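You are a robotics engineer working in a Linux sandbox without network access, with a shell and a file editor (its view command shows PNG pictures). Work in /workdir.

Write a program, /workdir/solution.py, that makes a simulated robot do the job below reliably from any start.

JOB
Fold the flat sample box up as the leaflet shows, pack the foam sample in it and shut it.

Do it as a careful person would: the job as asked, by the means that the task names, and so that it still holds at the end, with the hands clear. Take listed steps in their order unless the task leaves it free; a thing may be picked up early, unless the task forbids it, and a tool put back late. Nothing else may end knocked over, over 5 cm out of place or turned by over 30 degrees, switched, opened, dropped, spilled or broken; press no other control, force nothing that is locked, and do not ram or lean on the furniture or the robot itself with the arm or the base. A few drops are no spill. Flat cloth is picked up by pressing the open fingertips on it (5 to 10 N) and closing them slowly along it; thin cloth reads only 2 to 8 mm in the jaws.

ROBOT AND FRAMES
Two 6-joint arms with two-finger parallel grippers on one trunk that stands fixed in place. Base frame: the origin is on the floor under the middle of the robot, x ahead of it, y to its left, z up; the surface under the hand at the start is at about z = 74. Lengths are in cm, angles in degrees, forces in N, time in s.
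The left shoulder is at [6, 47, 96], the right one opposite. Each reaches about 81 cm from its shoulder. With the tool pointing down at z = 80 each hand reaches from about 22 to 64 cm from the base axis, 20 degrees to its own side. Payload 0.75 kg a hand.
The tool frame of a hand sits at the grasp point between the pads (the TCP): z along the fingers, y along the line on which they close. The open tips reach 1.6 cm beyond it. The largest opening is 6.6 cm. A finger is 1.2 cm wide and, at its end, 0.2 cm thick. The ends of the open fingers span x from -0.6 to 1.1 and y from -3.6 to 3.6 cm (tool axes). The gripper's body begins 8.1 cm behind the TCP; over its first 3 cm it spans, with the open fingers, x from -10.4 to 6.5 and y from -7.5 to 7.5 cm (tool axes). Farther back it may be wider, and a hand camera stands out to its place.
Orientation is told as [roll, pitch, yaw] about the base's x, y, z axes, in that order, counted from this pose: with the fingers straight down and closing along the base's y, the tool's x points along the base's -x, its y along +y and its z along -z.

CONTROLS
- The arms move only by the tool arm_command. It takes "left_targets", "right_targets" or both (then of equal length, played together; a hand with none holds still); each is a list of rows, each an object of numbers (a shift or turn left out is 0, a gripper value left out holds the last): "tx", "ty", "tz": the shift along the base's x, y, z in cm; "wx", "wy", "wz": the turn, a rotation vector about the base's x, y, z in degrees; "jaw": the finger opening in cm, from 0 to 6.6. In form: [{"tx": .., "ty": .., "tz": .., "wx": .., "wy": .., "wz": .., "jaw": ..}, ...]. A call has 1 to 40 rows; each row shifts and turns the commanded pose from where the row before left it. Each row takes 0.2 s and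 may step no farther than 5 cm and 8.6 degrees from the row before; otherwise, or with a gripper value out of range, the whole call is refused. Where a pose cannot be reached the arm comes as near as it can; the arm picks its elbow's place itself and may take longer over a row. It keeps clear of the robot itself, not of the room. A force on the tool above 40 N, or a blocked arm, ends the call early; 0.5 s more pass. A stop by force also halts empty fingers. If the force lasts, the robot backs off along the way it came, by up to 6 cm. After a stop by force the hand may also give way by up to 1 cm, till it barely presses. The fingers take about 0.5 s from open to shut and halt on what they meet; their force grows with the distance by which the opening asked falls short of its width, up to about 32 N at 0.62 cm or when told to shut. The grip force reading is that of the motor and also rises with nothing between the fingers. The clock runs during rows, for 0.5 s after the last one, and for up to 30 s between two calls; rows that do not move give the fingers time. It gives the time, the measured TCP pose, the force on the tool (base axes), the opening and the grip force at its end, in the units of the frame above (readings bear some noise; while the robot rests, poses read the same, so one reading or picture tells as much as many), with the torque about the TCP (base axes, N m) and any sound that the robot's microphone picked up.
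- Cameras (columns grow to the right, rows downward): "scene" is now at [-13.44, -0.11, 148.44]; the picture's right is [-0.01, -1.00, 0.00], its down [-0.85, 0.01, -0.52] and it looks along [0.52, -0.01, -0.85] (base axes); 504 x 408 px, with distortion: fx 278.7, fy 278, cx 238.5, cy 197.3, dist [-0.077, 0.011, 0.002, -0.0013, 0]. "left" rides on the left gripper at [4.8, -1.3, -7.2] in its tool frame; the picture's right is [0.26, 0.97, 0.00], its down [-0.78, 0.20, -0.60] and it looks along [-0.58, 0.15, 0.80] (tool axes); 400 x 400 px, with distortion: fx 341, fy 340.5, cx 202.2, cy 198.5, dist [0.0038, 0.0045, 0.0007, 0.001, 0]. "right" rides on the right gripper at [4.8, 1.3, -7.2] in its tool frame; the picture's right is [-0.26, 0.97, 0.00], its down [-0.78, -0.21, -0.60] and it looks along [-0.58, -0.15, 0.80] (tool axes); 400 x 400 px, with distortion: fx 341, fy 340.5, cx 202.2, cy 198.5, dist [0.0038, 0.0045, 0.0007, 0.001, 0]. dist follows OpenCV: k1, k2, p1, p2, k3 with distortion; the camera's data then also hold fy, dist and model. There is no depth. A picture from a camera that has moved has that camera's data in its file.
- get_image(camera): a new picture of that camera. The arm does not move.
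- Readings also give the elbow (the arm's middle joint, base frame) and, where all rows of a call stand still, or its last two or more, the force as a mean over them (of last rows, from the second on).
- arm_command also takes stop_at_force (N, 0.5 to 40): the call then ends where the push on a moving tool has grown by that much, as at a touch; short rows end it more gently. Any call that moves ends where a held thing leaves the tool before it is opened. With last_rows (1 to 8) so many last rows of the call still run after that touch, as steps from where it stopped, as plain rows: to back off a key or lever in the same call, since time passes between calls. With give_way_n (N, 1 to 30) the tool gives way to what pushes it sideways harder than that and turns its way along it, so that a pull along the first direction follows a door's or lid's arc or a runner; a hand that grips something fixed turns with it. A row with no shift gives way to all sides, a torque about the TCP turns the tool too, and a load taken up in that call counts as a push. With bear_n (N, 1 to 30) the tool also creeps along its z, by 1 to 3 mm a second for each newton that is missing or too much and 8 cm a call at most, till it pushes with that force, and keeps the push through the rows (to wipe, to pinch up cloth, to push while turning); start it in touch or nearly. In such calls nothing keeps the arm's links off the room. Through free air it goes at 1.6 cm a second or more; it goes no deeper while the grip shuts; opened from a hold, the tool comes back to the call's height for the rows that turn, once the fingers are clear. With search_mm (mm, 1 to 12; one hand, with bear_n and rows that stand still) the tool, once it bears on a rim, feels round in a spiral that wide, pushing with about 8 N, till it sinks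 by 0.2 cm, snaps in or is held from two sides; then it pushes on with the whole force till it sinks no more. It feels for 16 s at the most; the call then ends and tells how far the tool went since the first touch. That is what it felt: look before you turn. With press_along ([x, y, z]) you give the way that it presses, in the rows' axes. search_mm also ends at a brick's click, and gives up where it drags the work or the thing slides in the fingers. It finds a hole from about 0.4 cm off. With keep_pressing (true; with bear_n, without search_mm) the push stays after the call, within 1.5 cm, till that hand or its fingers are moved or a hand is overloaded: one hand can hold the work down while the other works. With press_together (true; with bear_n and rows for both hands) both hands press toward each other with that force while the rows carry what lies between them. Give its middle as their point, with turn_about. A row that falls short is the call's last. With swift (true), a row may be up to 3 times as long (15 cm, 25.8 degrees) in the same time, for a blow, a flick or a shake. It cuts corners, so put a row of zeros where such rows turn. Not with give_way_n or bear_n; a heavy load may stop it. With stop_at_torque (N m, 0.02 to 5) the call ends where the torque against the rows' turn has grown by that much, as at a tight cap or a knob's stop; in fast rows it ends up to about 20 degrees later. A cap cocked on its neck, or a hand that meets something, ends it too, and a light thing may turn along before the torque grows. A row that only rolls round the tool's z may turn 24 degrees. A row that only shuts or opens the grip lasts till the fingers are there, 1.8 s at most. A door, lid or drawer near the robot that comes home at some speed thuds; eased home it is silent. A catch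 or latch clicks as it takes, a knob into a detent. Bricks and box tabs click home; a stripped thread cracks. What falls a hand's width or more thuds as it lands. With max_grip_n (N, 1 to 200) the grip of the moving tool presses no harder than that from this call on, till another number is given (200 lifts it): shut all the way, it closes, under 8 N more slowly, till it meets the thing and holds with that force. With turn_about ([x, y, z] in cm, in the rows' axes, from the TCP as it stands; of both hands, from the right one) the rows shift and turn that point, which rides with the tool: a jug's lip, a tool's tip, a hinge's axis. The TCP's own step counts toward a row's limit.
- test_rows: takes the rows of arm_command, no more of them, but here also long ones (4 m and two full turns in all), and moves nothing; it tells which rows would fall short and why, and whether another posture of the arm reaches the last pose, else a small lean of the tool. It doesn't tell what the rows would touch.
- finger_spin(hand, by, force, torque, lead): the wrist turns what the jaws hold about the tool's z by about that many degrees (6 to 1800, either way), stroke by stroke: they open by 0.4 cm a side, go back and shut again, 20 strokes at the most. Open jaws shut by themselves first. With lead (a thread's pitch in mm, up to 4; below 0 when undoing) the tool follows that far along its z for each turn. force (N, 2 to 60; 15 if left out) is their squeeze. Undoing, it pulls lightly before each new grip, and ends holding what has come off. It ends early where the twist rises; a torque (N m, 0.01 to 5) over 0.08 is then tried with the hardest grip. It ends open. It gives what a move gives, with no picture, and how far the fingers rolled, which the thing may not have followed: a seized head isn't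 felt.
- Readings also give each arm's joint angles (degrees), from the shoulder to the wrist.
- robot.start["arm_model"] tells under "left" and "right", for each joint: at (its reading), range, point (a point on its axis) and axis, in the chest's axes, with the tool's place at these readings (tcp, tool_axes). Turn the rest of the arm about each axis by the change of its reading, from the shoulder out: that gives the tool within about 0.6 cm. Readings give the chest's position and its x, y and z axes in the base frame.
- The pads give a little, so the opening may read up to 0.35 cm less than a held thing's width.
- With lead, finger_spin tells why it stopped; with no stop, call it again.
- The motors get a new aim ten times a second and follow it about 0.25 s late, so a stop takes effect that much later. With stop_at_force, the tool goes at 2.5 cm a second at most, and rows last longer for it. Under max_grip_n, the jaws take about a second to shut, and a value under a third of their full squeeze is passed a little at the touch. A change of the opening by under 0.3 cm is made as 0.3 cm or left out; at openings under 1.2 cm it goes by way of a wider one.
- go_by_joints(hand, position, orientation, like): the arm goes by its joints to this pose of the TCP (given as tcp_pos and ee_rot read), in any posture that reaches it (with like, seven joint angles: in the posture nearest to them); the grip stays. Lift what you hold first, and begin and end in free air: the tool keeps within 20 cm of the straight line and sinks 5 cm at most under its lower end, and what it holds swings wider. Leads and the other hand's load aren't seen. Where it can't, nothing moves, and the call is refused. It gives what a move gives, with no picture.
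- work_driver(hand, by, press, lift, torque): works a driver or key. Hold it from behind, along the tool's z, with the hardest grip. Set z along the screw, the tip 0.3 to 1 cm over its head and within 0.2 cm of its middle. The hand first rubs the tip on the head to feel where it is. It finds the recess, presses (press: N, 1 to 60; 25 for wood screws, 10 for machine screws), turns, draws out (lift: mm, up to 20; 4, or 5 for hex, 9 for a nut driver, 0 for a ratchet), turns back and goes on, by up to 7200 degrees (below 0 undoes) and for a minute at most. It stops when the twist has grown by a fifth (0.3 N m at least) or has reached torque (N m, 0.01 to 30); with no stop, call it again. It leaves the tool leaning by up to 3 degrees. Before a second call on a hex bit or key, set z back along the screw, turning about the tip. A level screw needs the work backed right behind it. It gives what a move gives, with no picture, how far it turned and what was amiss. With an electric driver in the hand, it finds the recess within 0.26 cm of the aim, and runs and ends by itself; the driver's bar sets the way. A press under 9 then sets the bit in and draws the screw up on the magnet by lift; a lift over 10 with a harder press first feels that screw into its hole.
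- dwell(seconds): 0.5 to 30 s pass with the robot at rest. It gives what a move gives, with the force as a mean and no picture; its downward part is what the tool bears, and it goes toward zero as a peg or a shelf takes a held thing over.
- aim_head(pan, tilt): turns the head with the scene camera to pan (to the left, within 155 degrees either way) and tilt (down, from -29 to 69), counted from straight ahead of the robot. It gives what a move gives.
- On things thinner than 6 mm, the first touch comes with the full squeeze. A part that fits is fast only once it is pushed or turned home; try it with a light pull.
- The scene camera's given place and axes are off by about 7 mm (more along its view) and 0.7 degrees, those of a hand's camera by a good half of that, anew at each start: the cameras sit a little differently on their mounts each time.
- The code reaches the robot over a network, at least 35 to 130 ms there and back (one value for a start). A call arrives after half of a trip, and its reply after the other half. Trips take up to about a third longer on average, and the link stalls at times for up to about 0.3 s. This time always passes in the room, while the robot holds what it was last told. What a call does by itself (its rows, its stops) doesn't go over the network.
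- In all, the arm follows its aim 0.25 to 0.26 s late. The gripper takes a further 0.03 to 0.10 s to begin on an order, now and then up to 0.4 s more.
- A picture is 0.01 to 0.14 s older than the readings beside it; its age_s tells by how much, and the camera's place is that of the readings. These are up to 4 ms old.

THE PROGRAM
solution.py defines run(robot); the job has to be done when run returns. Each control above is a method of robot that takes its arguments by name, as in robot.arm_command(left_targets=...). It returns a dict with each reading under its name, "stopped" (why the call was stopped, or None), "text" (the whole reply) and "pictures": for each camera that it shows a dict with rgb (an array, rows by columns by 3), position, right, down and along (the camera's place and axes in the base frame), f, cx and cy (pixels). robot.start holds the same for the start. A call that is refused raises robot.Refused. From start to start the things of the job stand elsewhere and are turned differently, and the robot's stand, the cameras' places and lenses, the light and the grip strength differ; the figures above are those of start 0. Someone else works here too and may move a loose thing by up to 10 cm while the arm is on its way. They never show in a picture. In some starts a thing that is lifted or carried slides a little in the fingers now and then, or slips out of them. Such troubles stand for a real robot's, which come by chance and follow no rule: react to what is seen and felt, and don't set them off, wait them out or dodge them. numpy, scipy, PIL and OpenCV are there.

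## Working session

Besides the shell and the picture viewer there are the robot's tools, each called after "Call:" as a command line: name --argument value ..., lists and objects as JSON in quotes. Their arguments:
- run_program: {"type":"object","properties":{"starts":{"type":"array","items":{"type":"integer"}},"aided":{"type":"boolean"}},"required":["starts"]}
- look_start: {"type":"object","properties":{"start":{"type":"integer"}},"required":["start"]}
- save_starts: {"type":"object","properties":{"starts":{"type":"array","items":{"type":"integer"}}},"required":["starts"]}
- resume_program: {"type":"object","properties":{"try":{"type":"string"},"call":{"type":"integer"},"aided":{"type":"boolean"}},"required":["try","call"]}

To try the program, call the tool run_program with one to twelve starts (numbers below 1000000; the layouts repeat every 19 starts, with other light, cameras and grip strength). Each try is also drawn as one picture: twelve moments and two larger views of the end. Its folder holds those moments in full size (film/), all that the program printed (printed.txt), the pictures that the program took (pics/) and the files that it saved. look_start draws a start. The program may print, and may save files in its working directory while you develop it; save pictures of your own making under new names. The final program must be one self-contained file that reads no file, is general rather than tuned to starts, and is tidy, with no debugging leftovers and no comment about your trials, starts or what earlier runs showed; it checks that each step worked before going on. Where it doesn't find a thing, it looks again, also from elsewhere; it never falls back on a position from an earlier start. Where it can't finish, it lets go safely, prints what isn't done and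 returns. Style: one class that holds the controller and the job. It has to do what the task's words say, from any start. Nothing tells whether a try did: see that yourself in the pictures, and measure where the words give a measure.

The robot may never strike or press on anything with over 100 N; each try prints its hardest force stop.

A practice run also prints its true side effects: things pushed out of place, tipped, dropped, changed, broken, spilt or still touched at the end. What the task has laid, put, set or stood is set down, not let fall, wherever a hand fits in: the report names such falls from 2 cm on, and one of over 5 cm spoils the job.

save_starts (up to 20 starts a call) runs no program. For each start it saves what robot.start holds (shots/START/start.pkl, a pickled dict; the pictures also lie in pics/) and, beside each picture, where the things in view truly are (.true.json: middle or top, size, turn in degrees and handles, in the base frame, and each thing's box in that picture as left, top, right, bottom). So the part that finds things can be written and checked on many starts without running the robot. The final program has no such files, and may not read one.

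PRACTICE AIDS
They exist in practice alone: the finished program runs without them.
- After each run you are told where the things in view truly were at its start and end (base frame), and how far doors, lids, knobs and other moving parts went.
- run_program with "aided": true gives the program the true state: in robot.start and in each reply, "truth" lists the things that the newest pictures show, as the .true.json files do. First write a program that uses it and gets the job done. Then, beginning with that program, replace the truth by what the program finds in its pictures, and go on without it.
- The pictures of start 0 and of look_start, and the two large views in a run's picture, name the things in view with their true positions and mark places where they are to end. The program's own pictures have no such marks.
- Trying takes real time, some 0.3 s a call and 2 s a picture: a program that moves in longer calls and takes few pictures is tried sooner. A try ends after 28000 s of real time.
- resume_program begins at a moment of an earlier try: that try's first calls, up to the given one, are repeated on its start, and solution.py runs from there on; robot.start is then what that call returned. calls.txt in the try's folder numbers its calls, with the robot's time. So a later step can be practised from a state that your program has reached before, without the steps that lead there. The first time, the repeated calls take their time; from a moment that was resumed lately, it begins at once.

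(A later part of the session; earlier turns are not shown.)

```bash
cd /workdir && cat src/d_hand.py
```

```text
    # ------------------------------------------------------------------ ways: lists of (pose, jaw) in the box's frame

    def crease(self, name, along, folds=None):
        """A frame on this panel's crease: x leads on from its parent, z is the way it folds."""
        parent, at, way, _ = PANELS[name]
        at = (at[0], along) if way[0] else (along, at[1])
        T = pose((*at, CARD / 2), (0, 0, np.degrees(np.arctan2(way[1], way[0]))))
        return self.panel_poses(np.eye(4), {**self.fold, **(folds or {})})[parent] @ T

    @staticmethod
    def stance(at, point, across, jaw=OPEN, finger=0):
        """(pose, jaw) with the tool pointing this way and its jaws closing along across.

        With finger 0 the spot midway between the fingertips is at the given place; with 1 or -1
        the inner edge of the fingertip on that side of across.
        """
        y = unit(across)
        z = unit(point - y * (y @ point))
        T = np.eye(4)
        T[:3, :3] = np.transpose([np.cross(y, z), y, z])
        T[:3, 3] = np.asarray(at, float) - T[:3, :3] @ (TIP + [0, finger * jaw / 2, 0])
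        return T, jaw

    def chisel(self, u, z, tilt=5, lean=0, jaw=OPEN):
        """In a crease's frame: the outer finger's tip at (u, z), its face sloping outward by tilt."""
        point = (-sin(tilt) * cos(lean), -sin(lean), -cos(tilt) * cos(lean))
        return self.stance((u, 0, z + 0.48 * abs(sin(lean))), point, (cos(tilt), 0, -sin(tilt)), jaw, 1)

    def holding_way(self, h, at, height=CARD, lean=32, yaw=0, jaw=OPEN):
        """Both fingertips come down on this spot, with the tool leaning to its own side."""
        point, turn = (0, -SIGN[h] * sin(lean), -cos(lean)), spin(2, yaw)
        jaw = 1.5 if height == CARD and len(self.standing_walls()) > 1 else jaw
        return [self.stance((*at, height + 0.48 * sin(lean) + z), turn @ point, turn[:, 0], jaw)
                for z in (max(8 - height, 4), 1, 0)]

    def pinching_way(self, wall, along, heights=(8, 2.3), jaw=4, lean=0):
        """The jaws come down astride a standing wall."""
        if wall == 'front':
            return [self.stance((along, -8.8, z), (sin(lean), 0, -cos(lean)), (0, -1, 0), jaw) for z in heights]
        x = PANELS[wall][1][0] * (1 + 0.24 * cos(self.fold[wall]))
        return [self.stance((x, along, z), (0, sin(lean), -cos(lean)), (1, 0, 0), jaw) for z in heights]

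    def tipping_way(self, wall, along, lean, angles):
        """The jaws take a side wall and tip the floor up by it, about the crease across from it."""
        way, x = self.pinching_way(wall, along, lean=lean), PANELS[wall][1][0]
        return way + [(pose((-x, 0, 0), (0, -np.sign(x) * a, 0)) @ pose((x, 0, 0)) @ way[-1][0], 0) for a in angles]

    def prying_way(self, name, along, bite=1.5, tilt=6, yaw=0):
        """A fingertip comes down beside a flat side's edge, bears on it, takes it up in an arc and leaves it."""
        table = -CARD / 2
        spots = [(SIDE + 0.8, z) for z in (7, 0.6, table)]
        spots += [((SIDE - bite) * cos(a), table + SIDE * sin(a)) for a in (0, 10, 20, 30, 40)]
        spots.append((SIDE + 0.8, spots[-1][1]))
        T, jaw = self.chisel(0, 0, tilt)
        return within(self.crease(name, along), [(pose((u, 0, z), (0, 0, yaw)) @ T, jaw) for u, z in spots])

    def sweeping_way(self, h, name, along, angles):
        """The outer finger's face takes a side by its edge through these angles, then its tip pushes it over."""
        lean, way = 20 * SIGN[h] * PANELS[name][2][0], []
        for a in angles:
            if a <= 90:
                u, z = SIDE * cos(a) - sin(5) - 0.3 * cos(a), max(SIDE * sin(a) - 1.1, 0.1)
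            else:
                u, z = (SIDE - 1.1) * cos(a) + CARD / 2, (SIDE - 1.1) * sin(a) - cos(a) * CARD / 2
            way.append(self.chisel(u, z, 5 * np.clip((130 - a) / 40, 0, 1), lean * np.clip((a - 30) / 60, 0, 1)))
        return within(self.crease(name, along), way)

    def rolling_way(self, name, angles, jaw=0, depth=1.7, folds=None):
        """The jaws straddle the end of an ear or a wing and go round its crease with it."""
        parent, at, way, outline = PANELS[name]
        along = 29.3 if 'wing' in name else np.sign(at[0]) * 14.64
        inward = np.mean(outline, 0) - ((at[0], along) if way[0] else (along, at[1]))
        down = np.sign(way[0] * inward[1] - way[1] * inward[0])
        frame = self.crease(name, along, folds if 'wing' in name else {parent: 88})
        grip, _ = self.stance((3.5, down * depth, 0), (0, down, 0), (0, 0, 1))
        return [(frame @ pose(turn=(0, -a, 0)) @ grip, jaw) for a in angles]

    @staticmethod
    def inner_spot(front, inner, reach):
        """In the front crease's frame: a spot on the outer face of the inner wall, folded so far from the front wall."""
        return (5.25 * heading(front) + 0.5 * heading(front + min(0.8 * inner, 95)) + reach * heading(front + inner)
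                + CARD / 2 * heading(front + inner - 90))[::2]

    def lifting_way(self):
        """A finger slips under the inner wall of the tipped box, lifts the front wall by it and draws back."""
        spots = [(12, 5), (11.8, 0.65), (9.6, 0.65)]
        spots += [self.inner_spot(front, 8, 3.6) for front in (10, 25, 40, 55, 70, 88, 65, 40, 22)]
        return within(self.crease('front', LIFT), [self.chisel(*p, 50) for p in spots + [(17, 4)]])

    def tucking_way(self):
        """One finger backs the front wall while the other takes the inner wall over its top and down inside."""
        way = []
        for front, inner in ((26, 0), (48, 0), (70, 0), (88, 5), (90, 25), (90, 45), (88, 62), (85, 76), (83, 90),
                             (84, 105), (85, 120), (86, 135), (87, 150)):
            spot = self.inner_spot(front, max(inner, min(self.fold['inner'], 105)), 4.2)
            u, z = spot - 3.5 * heading(front)[::2] - (CARD / 2, 0)
            tilt = np.clip(np.degrees(np.arctan2(z, -u)) if z > 0 else 0, 0, 55)
            jaw = min(np.hypot(u, max(z, 0)) + 0.3, 6.4, (spot[1] - 1) / max(sin(tilt), 0.01))
            way.append(self.chisel(*(spot + jaw * heading(-tilt)[::2]), tilt, 0, jaw))
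        way.insert(0, (pose((4, 0, 0)) @ way[0][0], way[0][1]))
        return within(self.crease('front', PINCH), way) + self.pinching_way('front', PINCH, [1.1], 0)

    def latching_way(self, y=-8.5):
        """One fingertip of the left hand comes down on the top of the doubled wall, near its end."""
        point, across = np.array([sin(4), -sin(24), -cos(24)]), (cos(4), 0, sin(4))
        return [self.stance((-7.5, y, z), point, across, 3.5, 1) for z in (9, 6.6, 5.5)]

    def flap_way(self, states, jaw=0, reach=1.5):
        """The jaws on the lid's flap, for each of these folds of (back wall, lid, flap)."""
        return within(self.crease('back', 0), [
            self.stance(5.15 * heading(back) + 17.15 * heading(back + lid) + reach * heading(back + lid + flap),
                        -heading(back + lid + flap), heading(back + lid + flap - 90), jaw) for back, lid, flap in states])

    def raising_way(self):
        """A finger waits at the flap's end and goes under it; the jaws grip it, stand the back wall up and bend the lid."""
        way = within(self.crease('back', 0), [self.chisel(u, z, 50) for u, z in ((28, 5), (28, 0.65), (23.5, 0.65))])
        return way + self.flap_way([(5, 3, 32)], 3) + self.flap_way(
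            [(5, 3, 32), (30, 10, 10), (60, 10, 5), (80, 8, 2), (92, 3, 0), (60, 30, 0), (40, 55, 0), (27, 73, -5)])

    def pushing_way(self, states):
        """The fingertips on the lid's outer face, for each of these (back wall, lid, reach along it, gap to it)."""
        way = []
        for back, lid, reach, gap in states:
            spot = 5.15 * heading(back) + reach * heading(back + lid) + gap * heading(back + lid - 90)
            lean = np.interp(back + lid, (20, 40, 80, 120), (50, 55, 55, 45))
            way.append(self.stance(spot + 0.3 * heading(150 - lean), -heading(90 - lean), (0, 1, 0), 3))
        return within(self.crease('back', 0), way)

    def closing_way(self, back, lid):
        """The left hand catches the lid from beneath, stands it up and tilts it over the tray."""
        states = [(back, lid, 21, 0), (back, lid, 19.3, 3), (back, lid, 15.8, 1.8)]
        states += [s for s in ((35, 0, 15.5, 0), (50, 0, 15.3, 0), (70, 0, 13.8, 0), (80, 0, 8.8, 0), (90, 10, 8, 0),
                               (90, 30, 8, 0)) if s[0] + s[1] > back + lid + 5]
        return self.pushing_way(states + [(90, 45, 8, 0), (90, 58, 8, 0), (90, 64, 10, 0), (90, 67, 11, 0)])

    def nudging_way(self, spots):
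        """The right hand's fingertips at these (y, z) by the front wall, to push the flap in over it."""
        return [self.stance((0, y, z), (0, sin(45), -cos(45)), (1, 0, 0)) for y, z in spots]

    def foam_way(self, heights, jaw=OPEN, lean=0):
        """In the foam's frame: the jaws across its width."""
        return [self.stance((0, 0, z + 0.48 * abs(sin(lean))), (sin(lean), 0, -cos(lean)), (0, 1, 0), jaw) for z in heights]

    # ------------------------------------------------------------------ handling

    def placed(self, h, way, frame=None):
        """A way as one in the room, with the hand's fingers swapped if so chosen."""
        swap = pose((2 * TIP[0], 0, 0), (0, 0, 180)) if self.flip[h] else np.eye(4)
        return [((self.box if frame is None else frame) @ T @ swap, jaw) for T, jaw in way]

    def joints(self, h, way, frame=None):
        return self.ik(h, [T for T, _ in self.placed(h, way, frame)])

    def scope(self, h, way, frame=None, other=None):
        """How much room this way leaves to the joints and round the arm."""
        q = self.joints(h, way, frame)
        leeway = self.leeway(h, q) / 3
        return min(leeway, self.room(h, q, max(jaw for _, jaw in way), other)) if leeway > 0 else leeway

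    def merit(self, h, way, frame=None, then=(), other=None):
        """The scope of this way and then of the other hand's ways; this hand's better order of fingers is chosen."""
        merits, kept = [], self.flip[OTHER[h]]
        for self.flip[h] in (0, 1):
            merit = self.scope(h, way, frame, other)
            for theirs in then:
                if merit > max(merits, default=-np.inf):
                    merit = min(merit, self.merit(OTHER[h], theirs, frame, other=self.joints(h, way[-1:], frame)[0]))
            merits.append(merit)
        self.flip.update({h: int(np.argmax(merits)), OTHER[h]: kept})
        return max(merits)

    def approach(self, h, way, frame=None, then=()):
        """Travels to the start of a way."""
        if self.merit(h, way, frame, then) < 0:
            raise Stuck(f'the {h} hand has no room')
        self.travel(h, self.joints(h, way[:1], frame)[0], way[0][1])

    def go(self, h, way, step=1.5, frame=None, **options):
        self.move(h, self.placed(h, way, frame), step, **options)

    def look(self, free=None, hand=None):
        """Looks where the box is and how the free folds (name: range) stand."""
        for _ in range(2):
            views = [self.snap(camera) for camera in ('scene', hand) if camera]
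            good, bad = self.track(views, free or {})
            if good > 60 and bad < 0.35 * good:
                return views[0]
        raise Stuck('the box does not look as it should')

    def check_place(self):
        """Looks again, with a hand about to touch the box, whether it still lies where it did."""
        before = place_of(self.box)
        self.look()
        if np.abs((place_of(self.box) - before) / (2, 2, 6)).max() > 1:
            raise Stuck('the box has moved')

    def hold(self, h, way, then=(), push=1.4):
        """Holds the box down along a holding way."""
        self.approach(h, way, then=then)
        self.check_place()
        self.go(h, way[:2], 2.5)
        self.settle(h)
        self.pressing[h] = 0
        self.go(h, way[2:3], 0.6)
        self.pressing[h] = push
        self.play(h, [(self.goal[h], self.jaw[h])])

    def pinch(self, h, way, then=()):
        """Takes hold of a wall along a pinching way."""
        self.approach(h, way, then=then)
        self.check_place()
        self.go(h, way[:2])
        self.settle(h)
        self.go(h, [(way[1][0], 0)])

    def lift_off(self, h, by=7):
        """Lets go and draws the hand straight up."""
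        self.pressing.pop(h, None)
        T, jaw = self.fk(h, self.goal[h]), max(self.jaw[h], 3)
        self.move(h, [(T, jaw), (pose((0, 0, by)) @ T, jaw)], 2.5, max_grip_n=200)

    def go_home(self, *hands):
        for h in hands or HANDS:
            if np.abs(self.goal[h] - self.home(h)).max() > 5:
                self.travel(h, self.home(h))

    def pry(self, h, name, along):
        """Lifts a side that lies on the table by pressing a fingertip on its edge, until it stays ajar."""
        start = self.box[:2, 3]
        for bite, tilt, yaw, aside in ((1.5, 6, 22, 0), (1.5, 5, -22, 0.7), (1.7, 8, 22, -0.7), (1.2, 5, -22, 0)) * 2:
            ways = (self.prying_way(name, along + aside, bite, tilt, y) for y in (yaw, -yaw))
            way = next((way for way in ways if self.scope(h, way[1:]) > 1.5), self.prying_way(name, along, bite))
            self.go(h, way[1:2])
            self.settle(h)
            self.pressing[h] = 0.4
            self.go(h, way[2:4], 0.5)
            self.pressing[h] = 0
            way = within(pose((0, 0, -self.miss(h)[2] - 0.15)), way)
            self.go(h, way[3:4])
            del self.pressing[h]
            self.go(h, way[4:-1], 1)
            self.go(h, way[-1:])
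            self.fold[name] = AJAR
            self.look({name: (0, 40)}, h)
            if self.fold[name] >= AJAR:
                return
            if np.linalg.norm(self.box[:2, 3] - start) > 1.5:
                break
        raise Stuck(f'the {name} does not come up')

    def roll(self, h, name, over, seconds):
        """Bends an ear or a wing over so far that it springs back to stand square."""
        start = self.fold[name]
        clear = self.rolling_way(name, [start], 3.5, -7 if 'wing' in name else -3)
        self.approach(h, clear + self.rolling_way(name, np.linspace(start, over, 8)))
        self.go(h, self.rolling_way(name, [start], 3.5))
        self.settle(h)
        self.go(h, self.rolling_way(name, [start]))
        self.go(h, self.rolling_way(name, np.linspace(start, over, 16)))
        self.dwell(seconds)
        self.fold[name] = 0.55 * over
        self.go(h, self.rolling_way(name, np.linspace(over, 90, 7)) + self.rolling_way(name, [90], 2.7)
                + self.rolling_way(name, [90], 2.7, -7 if 'wing' in name else -3))

    # ------------------------------------------------------------------ making room

    def shape(self):
        return self.edge_points(np.eye(4), self.fold)[0][::3]

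    def rate(self, place, tasks, shape):
        """How much room the box's shape and these tasks (hand, way, the other hand's ways) have at this place."""
        box = level(place)
        points = carry(box, shape)
        raised = points[:, 2] > TABLE + 4
        bearing = rectangle(15, 17) if min(self.fold[name] for name in EARS) > 70 else rectangle(8, 8)
        worst = min(self.leaflet_gap(points).min() + 1, (points[raised, 0] - PLATFORM[0]).min(initial=99) + 1,
                    self.on_table(carry(box, np.c_[bearing, [0] * 4])).min() + 1, AMPLE)
        for h, way, then in tasks:
            worst = min(worst, self.merit(h, way, box, then, other=False))
        return worst

    def best_place(self, tasks, seeds, turning=True):
        """The place near one of these seeds that suits the tasks best, and its rating."""
        here, shape = place_of(self.box), self.shape()
        free = 3 if turning else 2

        def score(x):
            place = np.r_[x, here[free:]]
            return self.rate(place, tasks, shape) - 0.015 * np.linalg.norm((place - BENCH) * YARDSTICK)

        seed = max((np.array(seed, float)[:free] for seed in seeds), key=score)
        value, x = climb(score, seed, (2.5, 5, 8)[:free], 3)
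        return np.r_[x, here[free:]], value

    def arrange(self, options):
        """Brings the box where one of these options (key: tasks) has room, clears the foam away and gives its key."""
        for _ in range(7):
            here, shape = place_of(self.box), self.shape()
            ratings = {key: self.rate(here, tasks, shape) for key, tasks in options.items()}
            key, place = max(ratings, key=ratings.get), here
            if ratings[key] < ENOUGH:
                turning = bool(self.standing_walls())
                seeds = [here, *itertools.product((30, 35, 40), (-2, 8), (0, 15, 35) if turning else here[2:])]
                starts = {k: max((self.rate(seed, tasks, shape), i) for i, seed in enumerate(seeds))
                          for k, tasks in options.items()}
                found = {k: self.best_place(options[k], [seeds[starts[k][1]]], turning)
                         for k in sorted(starts, key=starts.get)[-3:]}
                best = max(found, key=lambda k: found[k][1])
                if found[best][1] > ratings[key] + 0.4:
                    key, place = best, found[best][0]
            if self.foam_in_way(place, options[key]):
                self.park_foam(np.r_[self.zone(place, options[key]), self.later_zone()])
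            elif place is not here:
                self.drag(place)
            elif ratings[key] > 0.3:
                return key
            else:
                break
        raise Stuck('there is no room to work')

    def standing_walls(self):
        return [wall for wall in ('far side', 'near side', 'front') if self.fold[wall] > 72]

    def drag(self, place):
        """Slides the box to or toward this place: by a wall that stands or, without turning it, by pressing on it."""
        here, back = place_of(self.box), inverse(self.box)
        grips = [(h, self.pinching_way(wall, along, lean=lean), True)
                 for h, wall, along, lean in itertools.product(HANDS, self.standing_walls(), (0, 5, -5), (0, 20, -20))]
        grips += [(h, self.holding_way(h, (0, y * SIGN[h]), CARD, lean, yaw), False)
                  for h, y, lean, yaw in itertools.product(HANDS, (0, 4), (30, 12), (0, -35, 35))]
        choices = []
        for slide, turn in ((1, 1), (0.6, 1), (0.3, 1), (0, 1), (0.6, 0.6), (0.3, 0.3), (1, 0), (0.6, 0), (0.3, 0)):
            step = (place - here) * (slide, slide, turn)
            gain = 1 - np.linalg.norm(here + step - place) / np.linalg.norm(here - place)
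            stations = [back @ level(here + f * step) for f in (0.25, 0.5, 0.75, 1)]
            room = min(self.rate(here + f * step, [], self.shape()) + 1 for f in (0.5, 1))
            for h, way, pinched in grips:
                if gain > 0.02 and pinched == (turn > 0) and gain + 2.2 > max(choices, default=[0])[0]:
                    way = way + [(B @ way[-1][0], 0 if pinched else way[-1][1]) for B in stations] + within(stations[-1], way[:1])
                    choices.append((min(self.merit(h, way), room, 2.2) + gain, -len(choices), h, way, pinched, stations[-1]))
        if not choices:
            raise Stuck('the box cannot be moved')
        _, _, h, way, pinched, shift = max(choices)
        (self.pinch if pinched else self.hold)(h, way)
        self.go(h, way[-5:-1], 1)
        self.move(h, [(pose(self.miss(h) * (1, 1, 0)) @ self.fk(h, self.goal[h]), self.jaw[h])])
        self.box = self.box @ shift
        self.lift_off(h)
        self.go_home()
        self.take_stock()

    def zone(self, place, tasks):
        """Discs (x, y, radius) that the box sweeps on its way to this place and the hands in these tasks."""
        here, shape = place_of(self.box), self.shape()
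        discs = [np.c_[carry(level(here + f * (place - here)), shape)[:, :2], np.zeros(len(shape))]
                 for f in np.linspace(0, 1, 7)]
        for h, way, then in tasks:
            for hand, each in [(h, way)] + [(OTHER[h], theirs) for theirs in then]:
                self.merit(hand, each, level(place), other=False)
                centres, radii = self.balls(hand, self.joints(hand, each, level(place)), OPEN)
                radii = np.broadcast_to(radii, centres.shape[:2])
                low = centres[..., 2] - radii < TABLE + FOAM[2] + 1
                discs.append(np.c_[centres[low][:, :2], radii[low]])
        return np.concatenate(discs)

    @staticmethod
    def foam_gap(foam, discs):
        local = (discs[:, :2] - foam[:2, 3]) @ foam[:2, :2]
        return (np.linalg.norm(np.maximum(np.abs(local) - np.divide(FOAM[:2], 2), 0), axis=1) - discs[:, 2]).min()

    def foam_in_way(self, place, tasks):
        return self.foam is not None and not self.packed and self.foam_gap(self.foam, self.zone(place, tasks)) < 1

    def later_zone(self):
        """The zone that the front wall will take up where it is best folded."""
        tasks = self.front_tasks()
        return self.zone(self.best_place(tasks, [BENCH, BENCH + (3, 0, 15)])[0], tasks)

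    def park_foam(self, zone):
        """Sets the foam down, within easy reach if it can, where it is out of this zone."""
        corners, spots = np.c_[rectangle(FOAM[0], FOAM[1] + 3), [0] * 4], []
        for place in itertools.product(range(26, 66, 3), range(-50, 20, 3), range(0, 360, 45)):
            foam = level(place)
            room = min(self.on_table(carry(foam, corners)).min() + 2, self.leaflet_gap(carry(foam, corners)).min())
            if room > 2:
                spots.append((min(room, self.foam_gap(foam, zone), 7) - 0.02 * np.linalg.norm(foam[:3] - self.foam[:3]), place))
        targets = [level(place) for room, place in sorted(spots, reverse=True) if room > 0.5]
        handy = (T for T in targets if self.merit('right', self.foam_way((8, 0.6)), T) > 3)
        self.carry_foam(itertools.chain(handy, targets), 0, (0, 20, -20, 35, -35))

    def carry_foam(self, targets, floor, leans=(0,)):
        """Picks the foam up and sets it down, at this height, at the first of these poses that a hand can reach."""
        grips = [(h, lean) for lean in leans for h in HANDS[::-1] if self.merit(h, self.foam_way((8, 0.6), lean=lean), self.foam) > 2]
        for target, (h, lean) in ((target, grip) for target in targets for grip in grips):
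            down = self.foam_way((8, 0.6), lean=lean)
            if self.merit(h, down + within(inverse(self.foam) @ target, down), self.foam) > 2:
                break
        else:
            raise Stuck('no hand can carry the foam')

        def reach(frame, height, jaw, step=1.5, **options):
            self.go(h, self.foam_way([height], jaw, lean), step, frame, **options)

        self.travel(h, self.joints(h, down[:1], self.foam)[0], OPEN)
        seen = self.fit_foam(self.snap(h), self.foam) if self.foam_stayed() else None
        if seen is None:
            raise Stuck('the foam is not where it was')
        self.foam = start = seen @ pose(turn=(0, 0, 180 * ((inverse(self.foam) @ seen)[0, 0] < 0)))
        reach(start, 4.2, OPEN)
        self.settle(h)
        reach(start, 0.6, OPEN, 1)
        reach(start, 0.6, 0, max_grip_n=4)
        self.dwell(2.5)
        if self.reading[f'{h}_opening'] < 2.5:
            raise Stuck('the jaws missed the foam')
        self.foam = None
        self.carrying.add(h)
        height = 0.6 + self.clearance(start, target)
        reach(start, height, 0)
        if self.reading[f'{h}_opening'] < 2.5:
            raise Stuck('the foam has slipped from the jaws')
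        change = self.joints(h, down[1:], target)[0] - self.goal[h]
        turn = SIGN[h] * (change[5] - change[0])
        turn += (place_of(inverse(start) @ target)[2] - turn + 180) % 360 - 180
        self.go(h, [step for f in np.linspace(0, 1, 7) for step in within(
            level(place_of(start) + f * np.r_[(target - start)[:2, 3], turn]), self.foam_way([height], 0, lean))], 2.5, np.eye(4))
        reach(target, 0.6 + floor, 0)
        self.settle(h)
        self.carrying.clear()
        reach(target, 0.6 + floor, OPEN, max_grip_n=200)
        reach(target, 9, OPEN)
        self.foam = target
        self.go_home()
        self.take_stock()

    def clearance(self, start, target):
        """How high the foam has to be lifted to pass over the box between these poses."""
        points = self.edge_points(self.box, self.fold)[0]
        path = np.linspace(start[:2, 3], target[:2, 3], 20)
        near = np.linalg.norm(points[:, None, :2] - path, axis=-1).min(1) < 8
        return points[near, 2].max(initial=TABLE) - TABLE + 1.5

    def foam_stayed(self):
        """Looks whether the foam is still there; a hand that hides it leaves the answer to its own camera."""
        seen = self.find_foam(self.snap('scene'))
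        return seen is None or np.linalg.norm((seen - self.foam)[:3, 3]) < 2
```

```bash
cd /workdir && cat src/e_job.py src/z_run.py; cat dev/ed.py dev/plan.py
```

```text
    # ------------------------------------------------------------------ the job

    def search(self, find):
        """Gives what a finder makes of the scene view, with the head turned elsewhere if need be."""
        for pan, tilt in ((0, 56), (0, 56), (-25, 56), (25, 56), (0, 42)):
            self.aim_head(pan, tilt)
            found = find(self.snap('scene'))
            if found is not None:
                break
        self.aim_head(0, 56)
        return found

    def aim_head(self, pan, tilt):
        if self.head != (pan, tilt):
            self.head = pan, tilt
            self.note(self.robot.aim_head(pan=pan, tilt=tilt))

    def take_stock(self, free=None):
        """Looks, with the hands out of the way, at the box and the foam."""
        view = self.look(free)
        self.foam = self.find_foam(view)
        if self.foam is None and not self.packed:
            self.foam = self.search(self.find_foam)

    def get_ready(self):
        """Finds everything and learns, from the flat card, how the hands and cameras truly stand."""
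        for h in HANDS:
            self.play(h, [(p, OPEN) for p in self.sweep([self.goal[h], self.home(h)])])
        self.box = None
        self.box = self.search(self.find_box)
        if self.box is None:
            raise Stuck('the flat box is not to be seen')
        view, place = self.snap('scene'), 1 + max((s[1] for s in self.sightings), default=0)
        if not self.add_sighting(view, place):
            raise Stuck('the flat box is not seen well')
        self.calibrate()
        for h in HANDS:
            if sum(s[0]['name'] == h for s in self.sightings) >= 5:
                continue
            self.table, self.leaflet = self.find_table(view)
            self.take_stock()
            known = len(self.sightings)
            self.survey(h, place, 7)
            self.go_home()
            self.refine([view], {}, 0.7, [])
            before = place_of(self.box)
            self.look()
            if np.abs((place_of(self.box) - before) / (0.4, 0.4, 1.5)).max() > 1:
                del self.sightings[known:]
                raise Stuck('the box has moved')
            if len(self.sightings) < known + 3:
                raise Stuck(f'the {h} hand does not see the box well')
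        self.table, self.leaflet = self.find_table(view)

    def raise_sides(self):
        far, near = SIDES
        for _ in range(7):
            self.take_stock({name: (0, 110) for name in SIDES})
            if self.fold[far] < 78:
                self.raise_side(far)
            elif self.fold[near] < AJAR:
                self.crack_near_side()
            elif self.fold[near] < 78:
                self.raise_side(near)
            else:
                return
        raise Stuck('the sides do not stay up')

    def crack_near_side(self):
        """One hand pins the near side while the other tips the floor up, so that the side stays ajar."""
        options = {}
        for h, along, lean in itertools.product(HANDS, (4, 0), (0, 20)):
            way = self.tipping_way('far side', SIGN[h] * along, -SIGN[h] * lean, (14, 28, 42))
            pin = self.holding_way(OTHER[h], (-12.6, -SIGN[h] * 3), CARD, 20, 0, 1.5)
            options[h, along, lean] = [(OTHER[h], pin, [way])]
        (other, pin, (way,)), = options[self.arrange(options)]
        h = OTHER[other]
        self.hold(other, pin, [way])
        self.pinch(h, way)
        self.go(h, way[2:], 1)
        self.dwell(3)
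        self.go(h, way[3:1:-1], 1)
        self.lift_off(other)
        self.go(h, [(way[1][0], 0)], 1)
        self.fold['near side'] = 15
        self.lift_off(h)
        self.go_home()

    def raise_side(self, name):
        """Bends a side over so far that it springs back to stand square."""
        options, over = {}, 153
        for h, along, spot in itertools.product(HANDS, (4.5, 0), (5, 12)):
            way = self.prying_way(name, SIGN[h] * along)[::2] + self.sweeping_way(h, name, SIGN[h] * along, (60, 90, 125, over))
            options[h, SIGN[h] * along, spot] = [(OTHER[h], self.holding_way(OTHER[h], (0, -SIGN[h] * spot)), [way])]
        key = h, along, _ = self.arrange(options)
        (other, hold, (way,)), = options[key]
        self.hold(other, hold, [way], 2.2)
        self.approach(h, way)
        self.look()
        if self.fold[name] < AJAR:
            self.pry(h, name, along)
        start = self.fold[name]
        self.go(h, within(self.crease(name, along), [self.chisel(SIDE + 0.8, max(0.1, SIDE * sin(start) - 1.1))]))
        self.go(h, self.sweeping_way(h, name, along, [*np.linspace(start, 90, 6), 110, 130, 145, over]), 0.8)
        self.settle(h, 0.2)
        self.dwell(4)
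        self.fold[name] = 88
        back = self.sweeping_way(h, name, along, (145, 130, 110, 80, 60))
        self.go(h, back + [(pose((0, 0, 4.5)) @ back[-1][0], OPEN)])
        self.lift_off(other)
        self.go_home(h, other)

    def ear_task(self, name, spot):
        holder = 'right' if 'back' in name else 'left'
        way = self.rolling_way(name, [0], 3.5, -3) + self.rolling_way(name, range(0, 161, 32))
        return holder, self.holding_way(holder, (0, SIGN[holder] * spot)), [way]

    def fold_ears(self):
        free = {name: (-10, 110) for name in EARS}
        for _ in range(8):
            self.take_stock(free)
            left = [name for name in EARS if self.fold[name] < 70]
            if not left:
                return
            options = {(name, spot): [self.ear_task(name, spot)] for name in left for spot in (3, 0)}
            name, spot = self.arrange(options)
            holder, hold, _ = self.ear_task(name, spot)
            pair = [name]
            for twin in left:
                tasks = options[twin, spot]
                if twin != name and tasks[0][0] == holder and not self.foam_in_way(place_of(self.box), tasks):
                    if self.merit(holder, hold, then=tasks[0][2] + options[name, spot][0][2], other=False) > 1.5:
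                        pair.append(twin)
            self.hold(holder, hold, [options[name, spot][0][2][0] for name in pair])
            for name in pair:
                self.look()
                self.roll(OTHER[holder], name, 158, 2)
            self.go_home(OTHER[holder])
            self.lift_off(holder)
            self.go_home()
        raise Stuck('the ears do not stay in')

    def front_tasks(self):
        tuck = self.tucking_way()
        return [('left', self.tipping_way('near side', 2, -15, (12, 0)), [self.lifting_way()[::2] + tuck[::2]]),
                ('right', tuck[::4], [self.latching_way()])]

    def fold_front(self):
        free = {'front': (0, 100), 'inner': (0, 130)}
        self.take_stock(free)
        if self.fold['front'] > 75:
            return
        tasks = self.front_tasks()
        self.arrange({'front': tasks})
        self.pinch(*tasks[0])
        self.look()
        way, (tipped, down) = self.lifting_way(), tasks[0][1][2:]
        flat = self.fold['front'] < 25
        self.approach('right', (way if flat else way[-1:]) + self.tucking_way(), then=[self.latching_way()])
        if flat:
            self.go('right', way[1:2])
            self.settle('right')
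            self.go('left', [tipped])
            self.go('right', way[2:3], 0.7)
            self.go('left', [down], 1)
        self.pressing['left'] = 1
        self.go('left', [down])
        if flat:
            self.go('right', way[3:-4], 1)
            self.dwell(1.5)
            self.go('right', way[-4:])
            self.fold.update(front=48)
            self.look(free)
            if self.fold['front'] < 25:
                raise Stuck('the front wall did not come up')
        self.clicks = 0
        self.tuck_inner_wall()
        self.latch()
        self.go_home()
        self.look({'front': (30, 100), 'inner': (0, 100)})
        if self.fold['front'] < 75:
            self.fold.update(top=0, inner=110)
            raise Stuck('the tabs did not click home')
        self.fold.update(front=90, top=90, inner=90)

    def tuck_inner_wall(self):
        way = self.tucking_way()
        self.go('right', way[:1])
        self.go('right', way[1:10], 0.7)
        self.fold.update(front=51, inner=100)
        self.pressing['right'] = 0
        for step in way[10:-1]:
            self.go('right', [step], 0.7, max_grip_n=7)
        self.go('right', way[-1:], 0.5, max_grip_n=200)
        for _ in range(5):
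            if self.reading['right_opening'] > 0.8:
                self.dwell(2)
        if not 0.4 < self.reading['right_opening'] < 0.8:
            raise Stuck('the inner wall did not go down')
        self.lift_off('left')

    def latch(self):
        """The left hand presses on the wall's top, with the right hand's jaws loosely round it, till the tabs click."""
        held = self.box
        self.fold.update(front=90, top=90, inner=90)
        self.look()
        self.approach('left', self.latching_way())
        for y in (-8.6, -8.3, -8.9):
            way = self.latching_way(y)
            self.go('left', way[1:2])
            self.settle('left')
            for self.pressing['left'] in (0.5, 2.5, 4):
                if self.clicks < 2:
                    self.go('left', way[2:], 0.5)
                if self.pressing['left'] > 1 and not self.jaw['right']:
                    self.go('right', self.pinching_way('front', PINCH, [1.1], 1.5), frame=held)
            del self.pressing['left']
            if self.clicks >= 2:
                break
        self.lift_off('left')
        self.lift_off('right')

    def lid_tasks(self):
        folds = {'back': 35, 'lid': 32}
        ways = [self.rolling_way(name, [0], 3.5, -7, folds) + self.rolling_way(name, range(0, 171, 34), folds=folds)
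                for name in WINGS]
        ways.append(self.flap_way([(35, 32, 0)], 4, 7) + self.flap_way([(20, 2, a) for a in (0, 60, 124)], 0, 2.2))
        if self.fold['back'] < 12:
            ways.append(self.raising_way())
        return [('right', self.pinching_way('front', 0), ways)]

    def prepare_lid(self):
        """Bends the back wall up, then the lid's wings and its flap in."""
        free = {'back': (0, 70), 'lid': (-15, 60), 'flap': (-30, 100), **{name: (0, 110) for name in WINGS}}
        self.take_stock(free)
        tasks = self.lid_tasks()
        self.arrange({'lid': tasks})
        self.pinch(*tasks[0])
        if self.fold['back'] + self.fold['lid'] < 12:
            self.raise_back()
            self.look(free)
            if self.fold['back'] + self.fold['lid'] < 12:
                raise Stuck('the back wall did not come up')
        for name in WINGS:
            for over in (168, 172, 175):
                if self.fold[name] + 2.5 * np.sign(PANELS[name][1][0]) < 86:
                    self.roll('left', name, over, 4)
                    self.look(free)
            if self.fold[name] < 78:
                raise Stuck(f'the {name} does not stand')
        if self.fold['flap'] < 52:
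            self.bend_flap()
            self.look(free)
        self.go_home('left')
        self.lift_off('right')
        self.go_home()
        if self.fold['flap'] < 52:
            raise Stuck('the flap is not bent in')

    def raise_back(self):
        """The right hand tips the tray, so that the left can get under the flap and take the lid up by it."""
        way, grip = self.raising_way(), self.pinching_way('front', 0, [2.3], 0)
        self.approach('left', way)
        self.go('left', way[1:2])
        self.settle('left')
        self.go('right', within(pose((0, -9.1, 0), (15, 0, 0)) @ pose((0, 9.1, 0)), grip))
        self.go('left', way[2:3])
        self.go('right', grip)
        self.go('left', way[3:4])
        self.go('left', way[4:5])
        self.go('left', way[5:-3])
        self.dwell(2)
        self.go('left', way[-3:])
        self.dwell(3)
        self.fold.update(back=35, lid=33, flap=0)
        rest = [(36, 36, 0)]
        self.go('left', self.flap_way(rest) + self.flap_way(rest, 4) + self.flap_way(rest, 4, 7))

    def bend_flap(self):
        """The left hand draws the lid down by its flap, which it can then roll over."""
        back, lid, flap = (self.fold[name] for name in ('back', 'lid', 'flap'))
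        start = [(back, lid, flap)]
        turn = [((back + 20) / 2, (lid + 2) / 2, flap)] + [(20, 2, a) for a in (10, 40, 70, 100, 124) if a > flap]
        self.approach('left', self.flap_way(start, 4, 7) + self.flap_way(start + turn, 0, 2.2))
        self.go('left', self.flap_way(start, 4, 2.2))
        self.settle('left')
        self.go('left', self.flap_way(start, 0, 2.2))
        self.go('left', self.flap_way(turn, 0, 2.2))
        self.dwell(2)
        self.fold.update(back=24, lid=12, flap=67)
        end = [(24, 12, 70)]
        self.go('left', self.flap_way([(22, 6, 100)] + end, 0, 2.2) + self.flap_way(end, 3, 2.2) + self.flap_way(end, 3, 7))

    def foam_is_in(self):
        """Whether the foam lies on the floor, clear of where the wings and the flap come down."""
        corners = np.c_[rectangle(*FOAM[:2]), [0] * 4]
        return self.foam is not None and (np.abs(carry(inverse(self.box) @ self.foam, corners))[:, :2] < (8.3, 6)).all()

    def pack_foam(self):
        self.take_stock({'back': (0, 70), 'lid': (-15, 60)})
        if self.foam is None:
            raise Stuck('the foam is not to be seen')
        if not self.foam_is_in():
            down = self.foam_way((8, 0.6))
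            if self.merit('right', down, self.foam) < 2.2:
                self.park_foam(self.zone(place_of(self.box), []))
            self.arrange({'foam': [('right', down, [])]})
            self.carry_foam([self.box @ pose((0, 0.3, 0), (0, 0, yaw)) for yaw in (0, 180, 90, 270)], CARD)
        if not self.foam_is_in():
            raise Stuck('the foam does not lie in the box')
        self.packed = True

    def shut_lid(self):
        free = {'back': (0, 100), 'lid': (-15, 100)}
        self.look(free)
        self.foam = None
        if self.is_shut():
            return
        press = self.holding_way('right', (0, -8.3), 5.26, 45)
        way = self.closing_way(self.fold['back'], self.fold['lid'])
        nudge = self.nudging_way([(-9, 7), (-12, 8.5), (-7.4, 8.5), (-7.5, 7), (-12, 7)])
        home = self.pushing_way([(90, 74, 11, 0), (90, 79, 11, 0), (90, 84, 12, 0), (90, 91, 12, 0)])
        self.arrange({'shut': [('right', press + nudge[:3], [way + home])]})
        self.hold('right', press + nudge[:3], [way + home])
        self.approach('left', way + home)
        self.go('left', way[1:-4])
        self.go('left', way[-4:-2], 1)
        self.fold.update(back=90, lid=57)
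        self.look(free)
        if self.fold['back'] < 80 or self.fold['lid'] < 47:
            raise Stuck('the wings do not go in')
        self.go('left', way[-2:], 1)
        del self.pressing['right']
        self.go('right', nudge[:2])
        self.go('right', nudge[2:3], 0.7)
        self.go('left', home[:1], 1)
        self.go('right', nudge[3:4], 0.7)
        self.go('left', home[1:2], 1)
        self.go('right', nudge[4:], 0.7)
        self.go('left', home[2:], 1)
        self.fold.update(back=90, lid=90, flap=90)
        self.lift_off('left')
        self.lift_off('right', 4)
        self.go_home()
        self.look(free)
        if not self.is_shut():
            raise Stuck('the lid does not stay shut')

    def is_shut(self):
        return self.fold['back'] > 80 and self.fold['back'] + self.fold['lid'] > 174

    def let_go(self):
        """Opens both hands and draws them back, each first along its own fingers."""
        self.carrying.clear()
        for h in sorted(HANDS, key=lambda h: h in self.pressing):
            self.pressing.pop(h, None)
            for rise in (0, 3):
                try:
                    T, jaw = self.tool(h), self.jaw[h] if self.jaw[h] and self.jaw[h] > 1.4 else OPEN
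                    if T[2, 3] < TABLE + 25:
                        self.move(h, [(T, jaw), (pose((0, 0, 1.5 + rise)) @ T @ pose((0, 0, rise - 6)), jaw)], max_grip_n=200)
                    self.go_home(h)
                    break
                except Stuck:
                    continue

    def run(self):
        steps = [('finding the things', self.get_ready), ('raising the sides', self.raise_sides),
                 ('folding the ears in', self.fold_ears), ('folding the front wall', self.fold_front),
                 ('bending the back wall, wings and flap', self.prepare_lid), ('packing the foam', self.pack_foam),
                 ('shutting the lid', self.shut_lid)]
        for i, (name, step) in enumerate(steps):
            for _ in range(5):
                try:
                    step()
                    break
                except Stuck as trouble:
                    print(f'While {name}: {trouble}.')
                    self.let_go()
            else:
                print('Not done: ' + ', '.join(name for name, _ in steps[i:]) + '.')
                return
        print('The box is folded, packed and shut.')


def run(robot):
    BoxPacker(robot).run()
import re
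A,B,C,D,E=['/workdir/src/'+n+'.py' for n in ('a_head','b_arm','c_eye','d_hand','e_job')]
def sub(f,a,b,c=1):
    s=open(f).read(); assert s.count(a)>=1,(f,a); open(f,'w').write(s.replace(a,b) if c==0 else s.replace(a,b,c))
def func(f,name,new):
    s=open(f).read()
    m=re.search(r'\n(    @staticmethod\n)?    def '+name+r'\(.*?(?=\n\n    (def |@|# -----)|\n\n\n|\n?\Z)',s,re.S); assert m,name
    open(f,'w').write(s[:m.start()]+('\n'+new.strip('\n') if new else '')+s[m.end()+(0 if new else 1):])
exec(open('/workdir/dev/pics.py').read())
import time
TB=[(44.5,8,0),(53,18,2),(47.5,16,0),(43,14,0),(53.5,4.5,0),(45,27,-1),(43.5,22,0),(46.5,25,3),(43,24.5,42.5),(50.5,12.5,-1),(48.5,25.5,0),(55.5,24.5,-1)]
def setup(n,cls=BoxPacker):
    class R: start=pickle.load(open(f'/workdir/shots/{n}/start.pkl','rb'))
    b=cls(R)
    for h in HANDS: b.goal[h]=b.home(h)
    b.box,L,b.foam=truths(n)
    v=b.develop(dict(R.start['pictures']['scene'],name='scene'))
    t,l=b.find_table(v)
    b.table=level(TB[n]) if n<12 else t
    b.leaflet=L if L is not None else (l if l is not None else b.table@level((8,5,0))@pose((0,0,-TABLE)))
    return b
class Sim(BoxPacker):
    """No robot: motions only check their ways."""
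    notes=None
    def say(s,*a): print('   ',*a)
    def play(s,h,steps,**o):
        q=np.array([p for p,_ in steps]); lw=s.leeway(h,q); rm=min(s.room(h,p,j) for p,j in steps)
        if lw<1 or rm<0.5:
            import inspect
            s.say('!!',h,f'leeway {lw:.0f} room {rm:.1f}',[f.function+':'+str(f.lineno) for f in inspect.stack(0)[1:6] if f.function not in('move','go')])
        s.goal[h],s.jaw[h]=steps[-1]; s.q[h]=s.goal[h]; s.rows=getattr(s,'rows',0)+len(steps)
        s.reading=dict(s.reading); s.reading[h+'_opening']=4 if o.get('max_grip_n')==4 else .6
    def dwell(s,t): pass
    def look(s,free=None,hand=None):
        if hand: s.fold[list(free)[0]]=18
        for k in free or {}:
            if 'wing' in k and s.fold[k]>50: s.fold[k]=90
    def take_stock(s,free=None): pass
    def snap(s,c): return None
    def foam_stayed(s): return True
    def fit_foam(s,v,f): return f
    def drag(s,place,*a,**k):
        super().drag(place,*a,**k); s.say('drag to',place,'got',place_of(s.box))
    def carry_foam(s,t,*a,**k):
        f=s.foam; super().carry_foam(t,*a,**k); s.say('foam',place_of(f),'->',place_of(s.foam))
    def arrange(s,o,*a,**k):
        t=time.process_time(); r=super().arrange(o,*a,**k)
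        s.say('arranged',r,place_of(s.box),f'rate {s.rate(place_of(s.box),o[r],s.edge_points(np.eye(4),s.fold)[0][::3]):.1f} {time.process_time()-t:.0f}s'); return r
    def let_go(s):
        import traceback; s.say(traceback.format_exc()[-500:]); raise SystemExit
if __name__=='__main__':
  for n in map(int,sys.argv[1:]):
    b=setup(n,Sim); print(n,place_of(b.box),'table',place_of(b.table),'leaflet',place_of(b.leaflet),'foam',place_of(b.foam),flush=True)
    try:
        for st in (b.raise_sides,b.fold_ears,b.fold_front,b.prepare_lid,b.pack_foam,b.shut_lid): st()
        print('    rows',b.rows)
    except Stuck as e:
        import traceback; print('    STUCK',st.__name__,e,[f'{f.name}:{f.lineno}' for f in traceback.extract_tb(e.__traceback__)])
```

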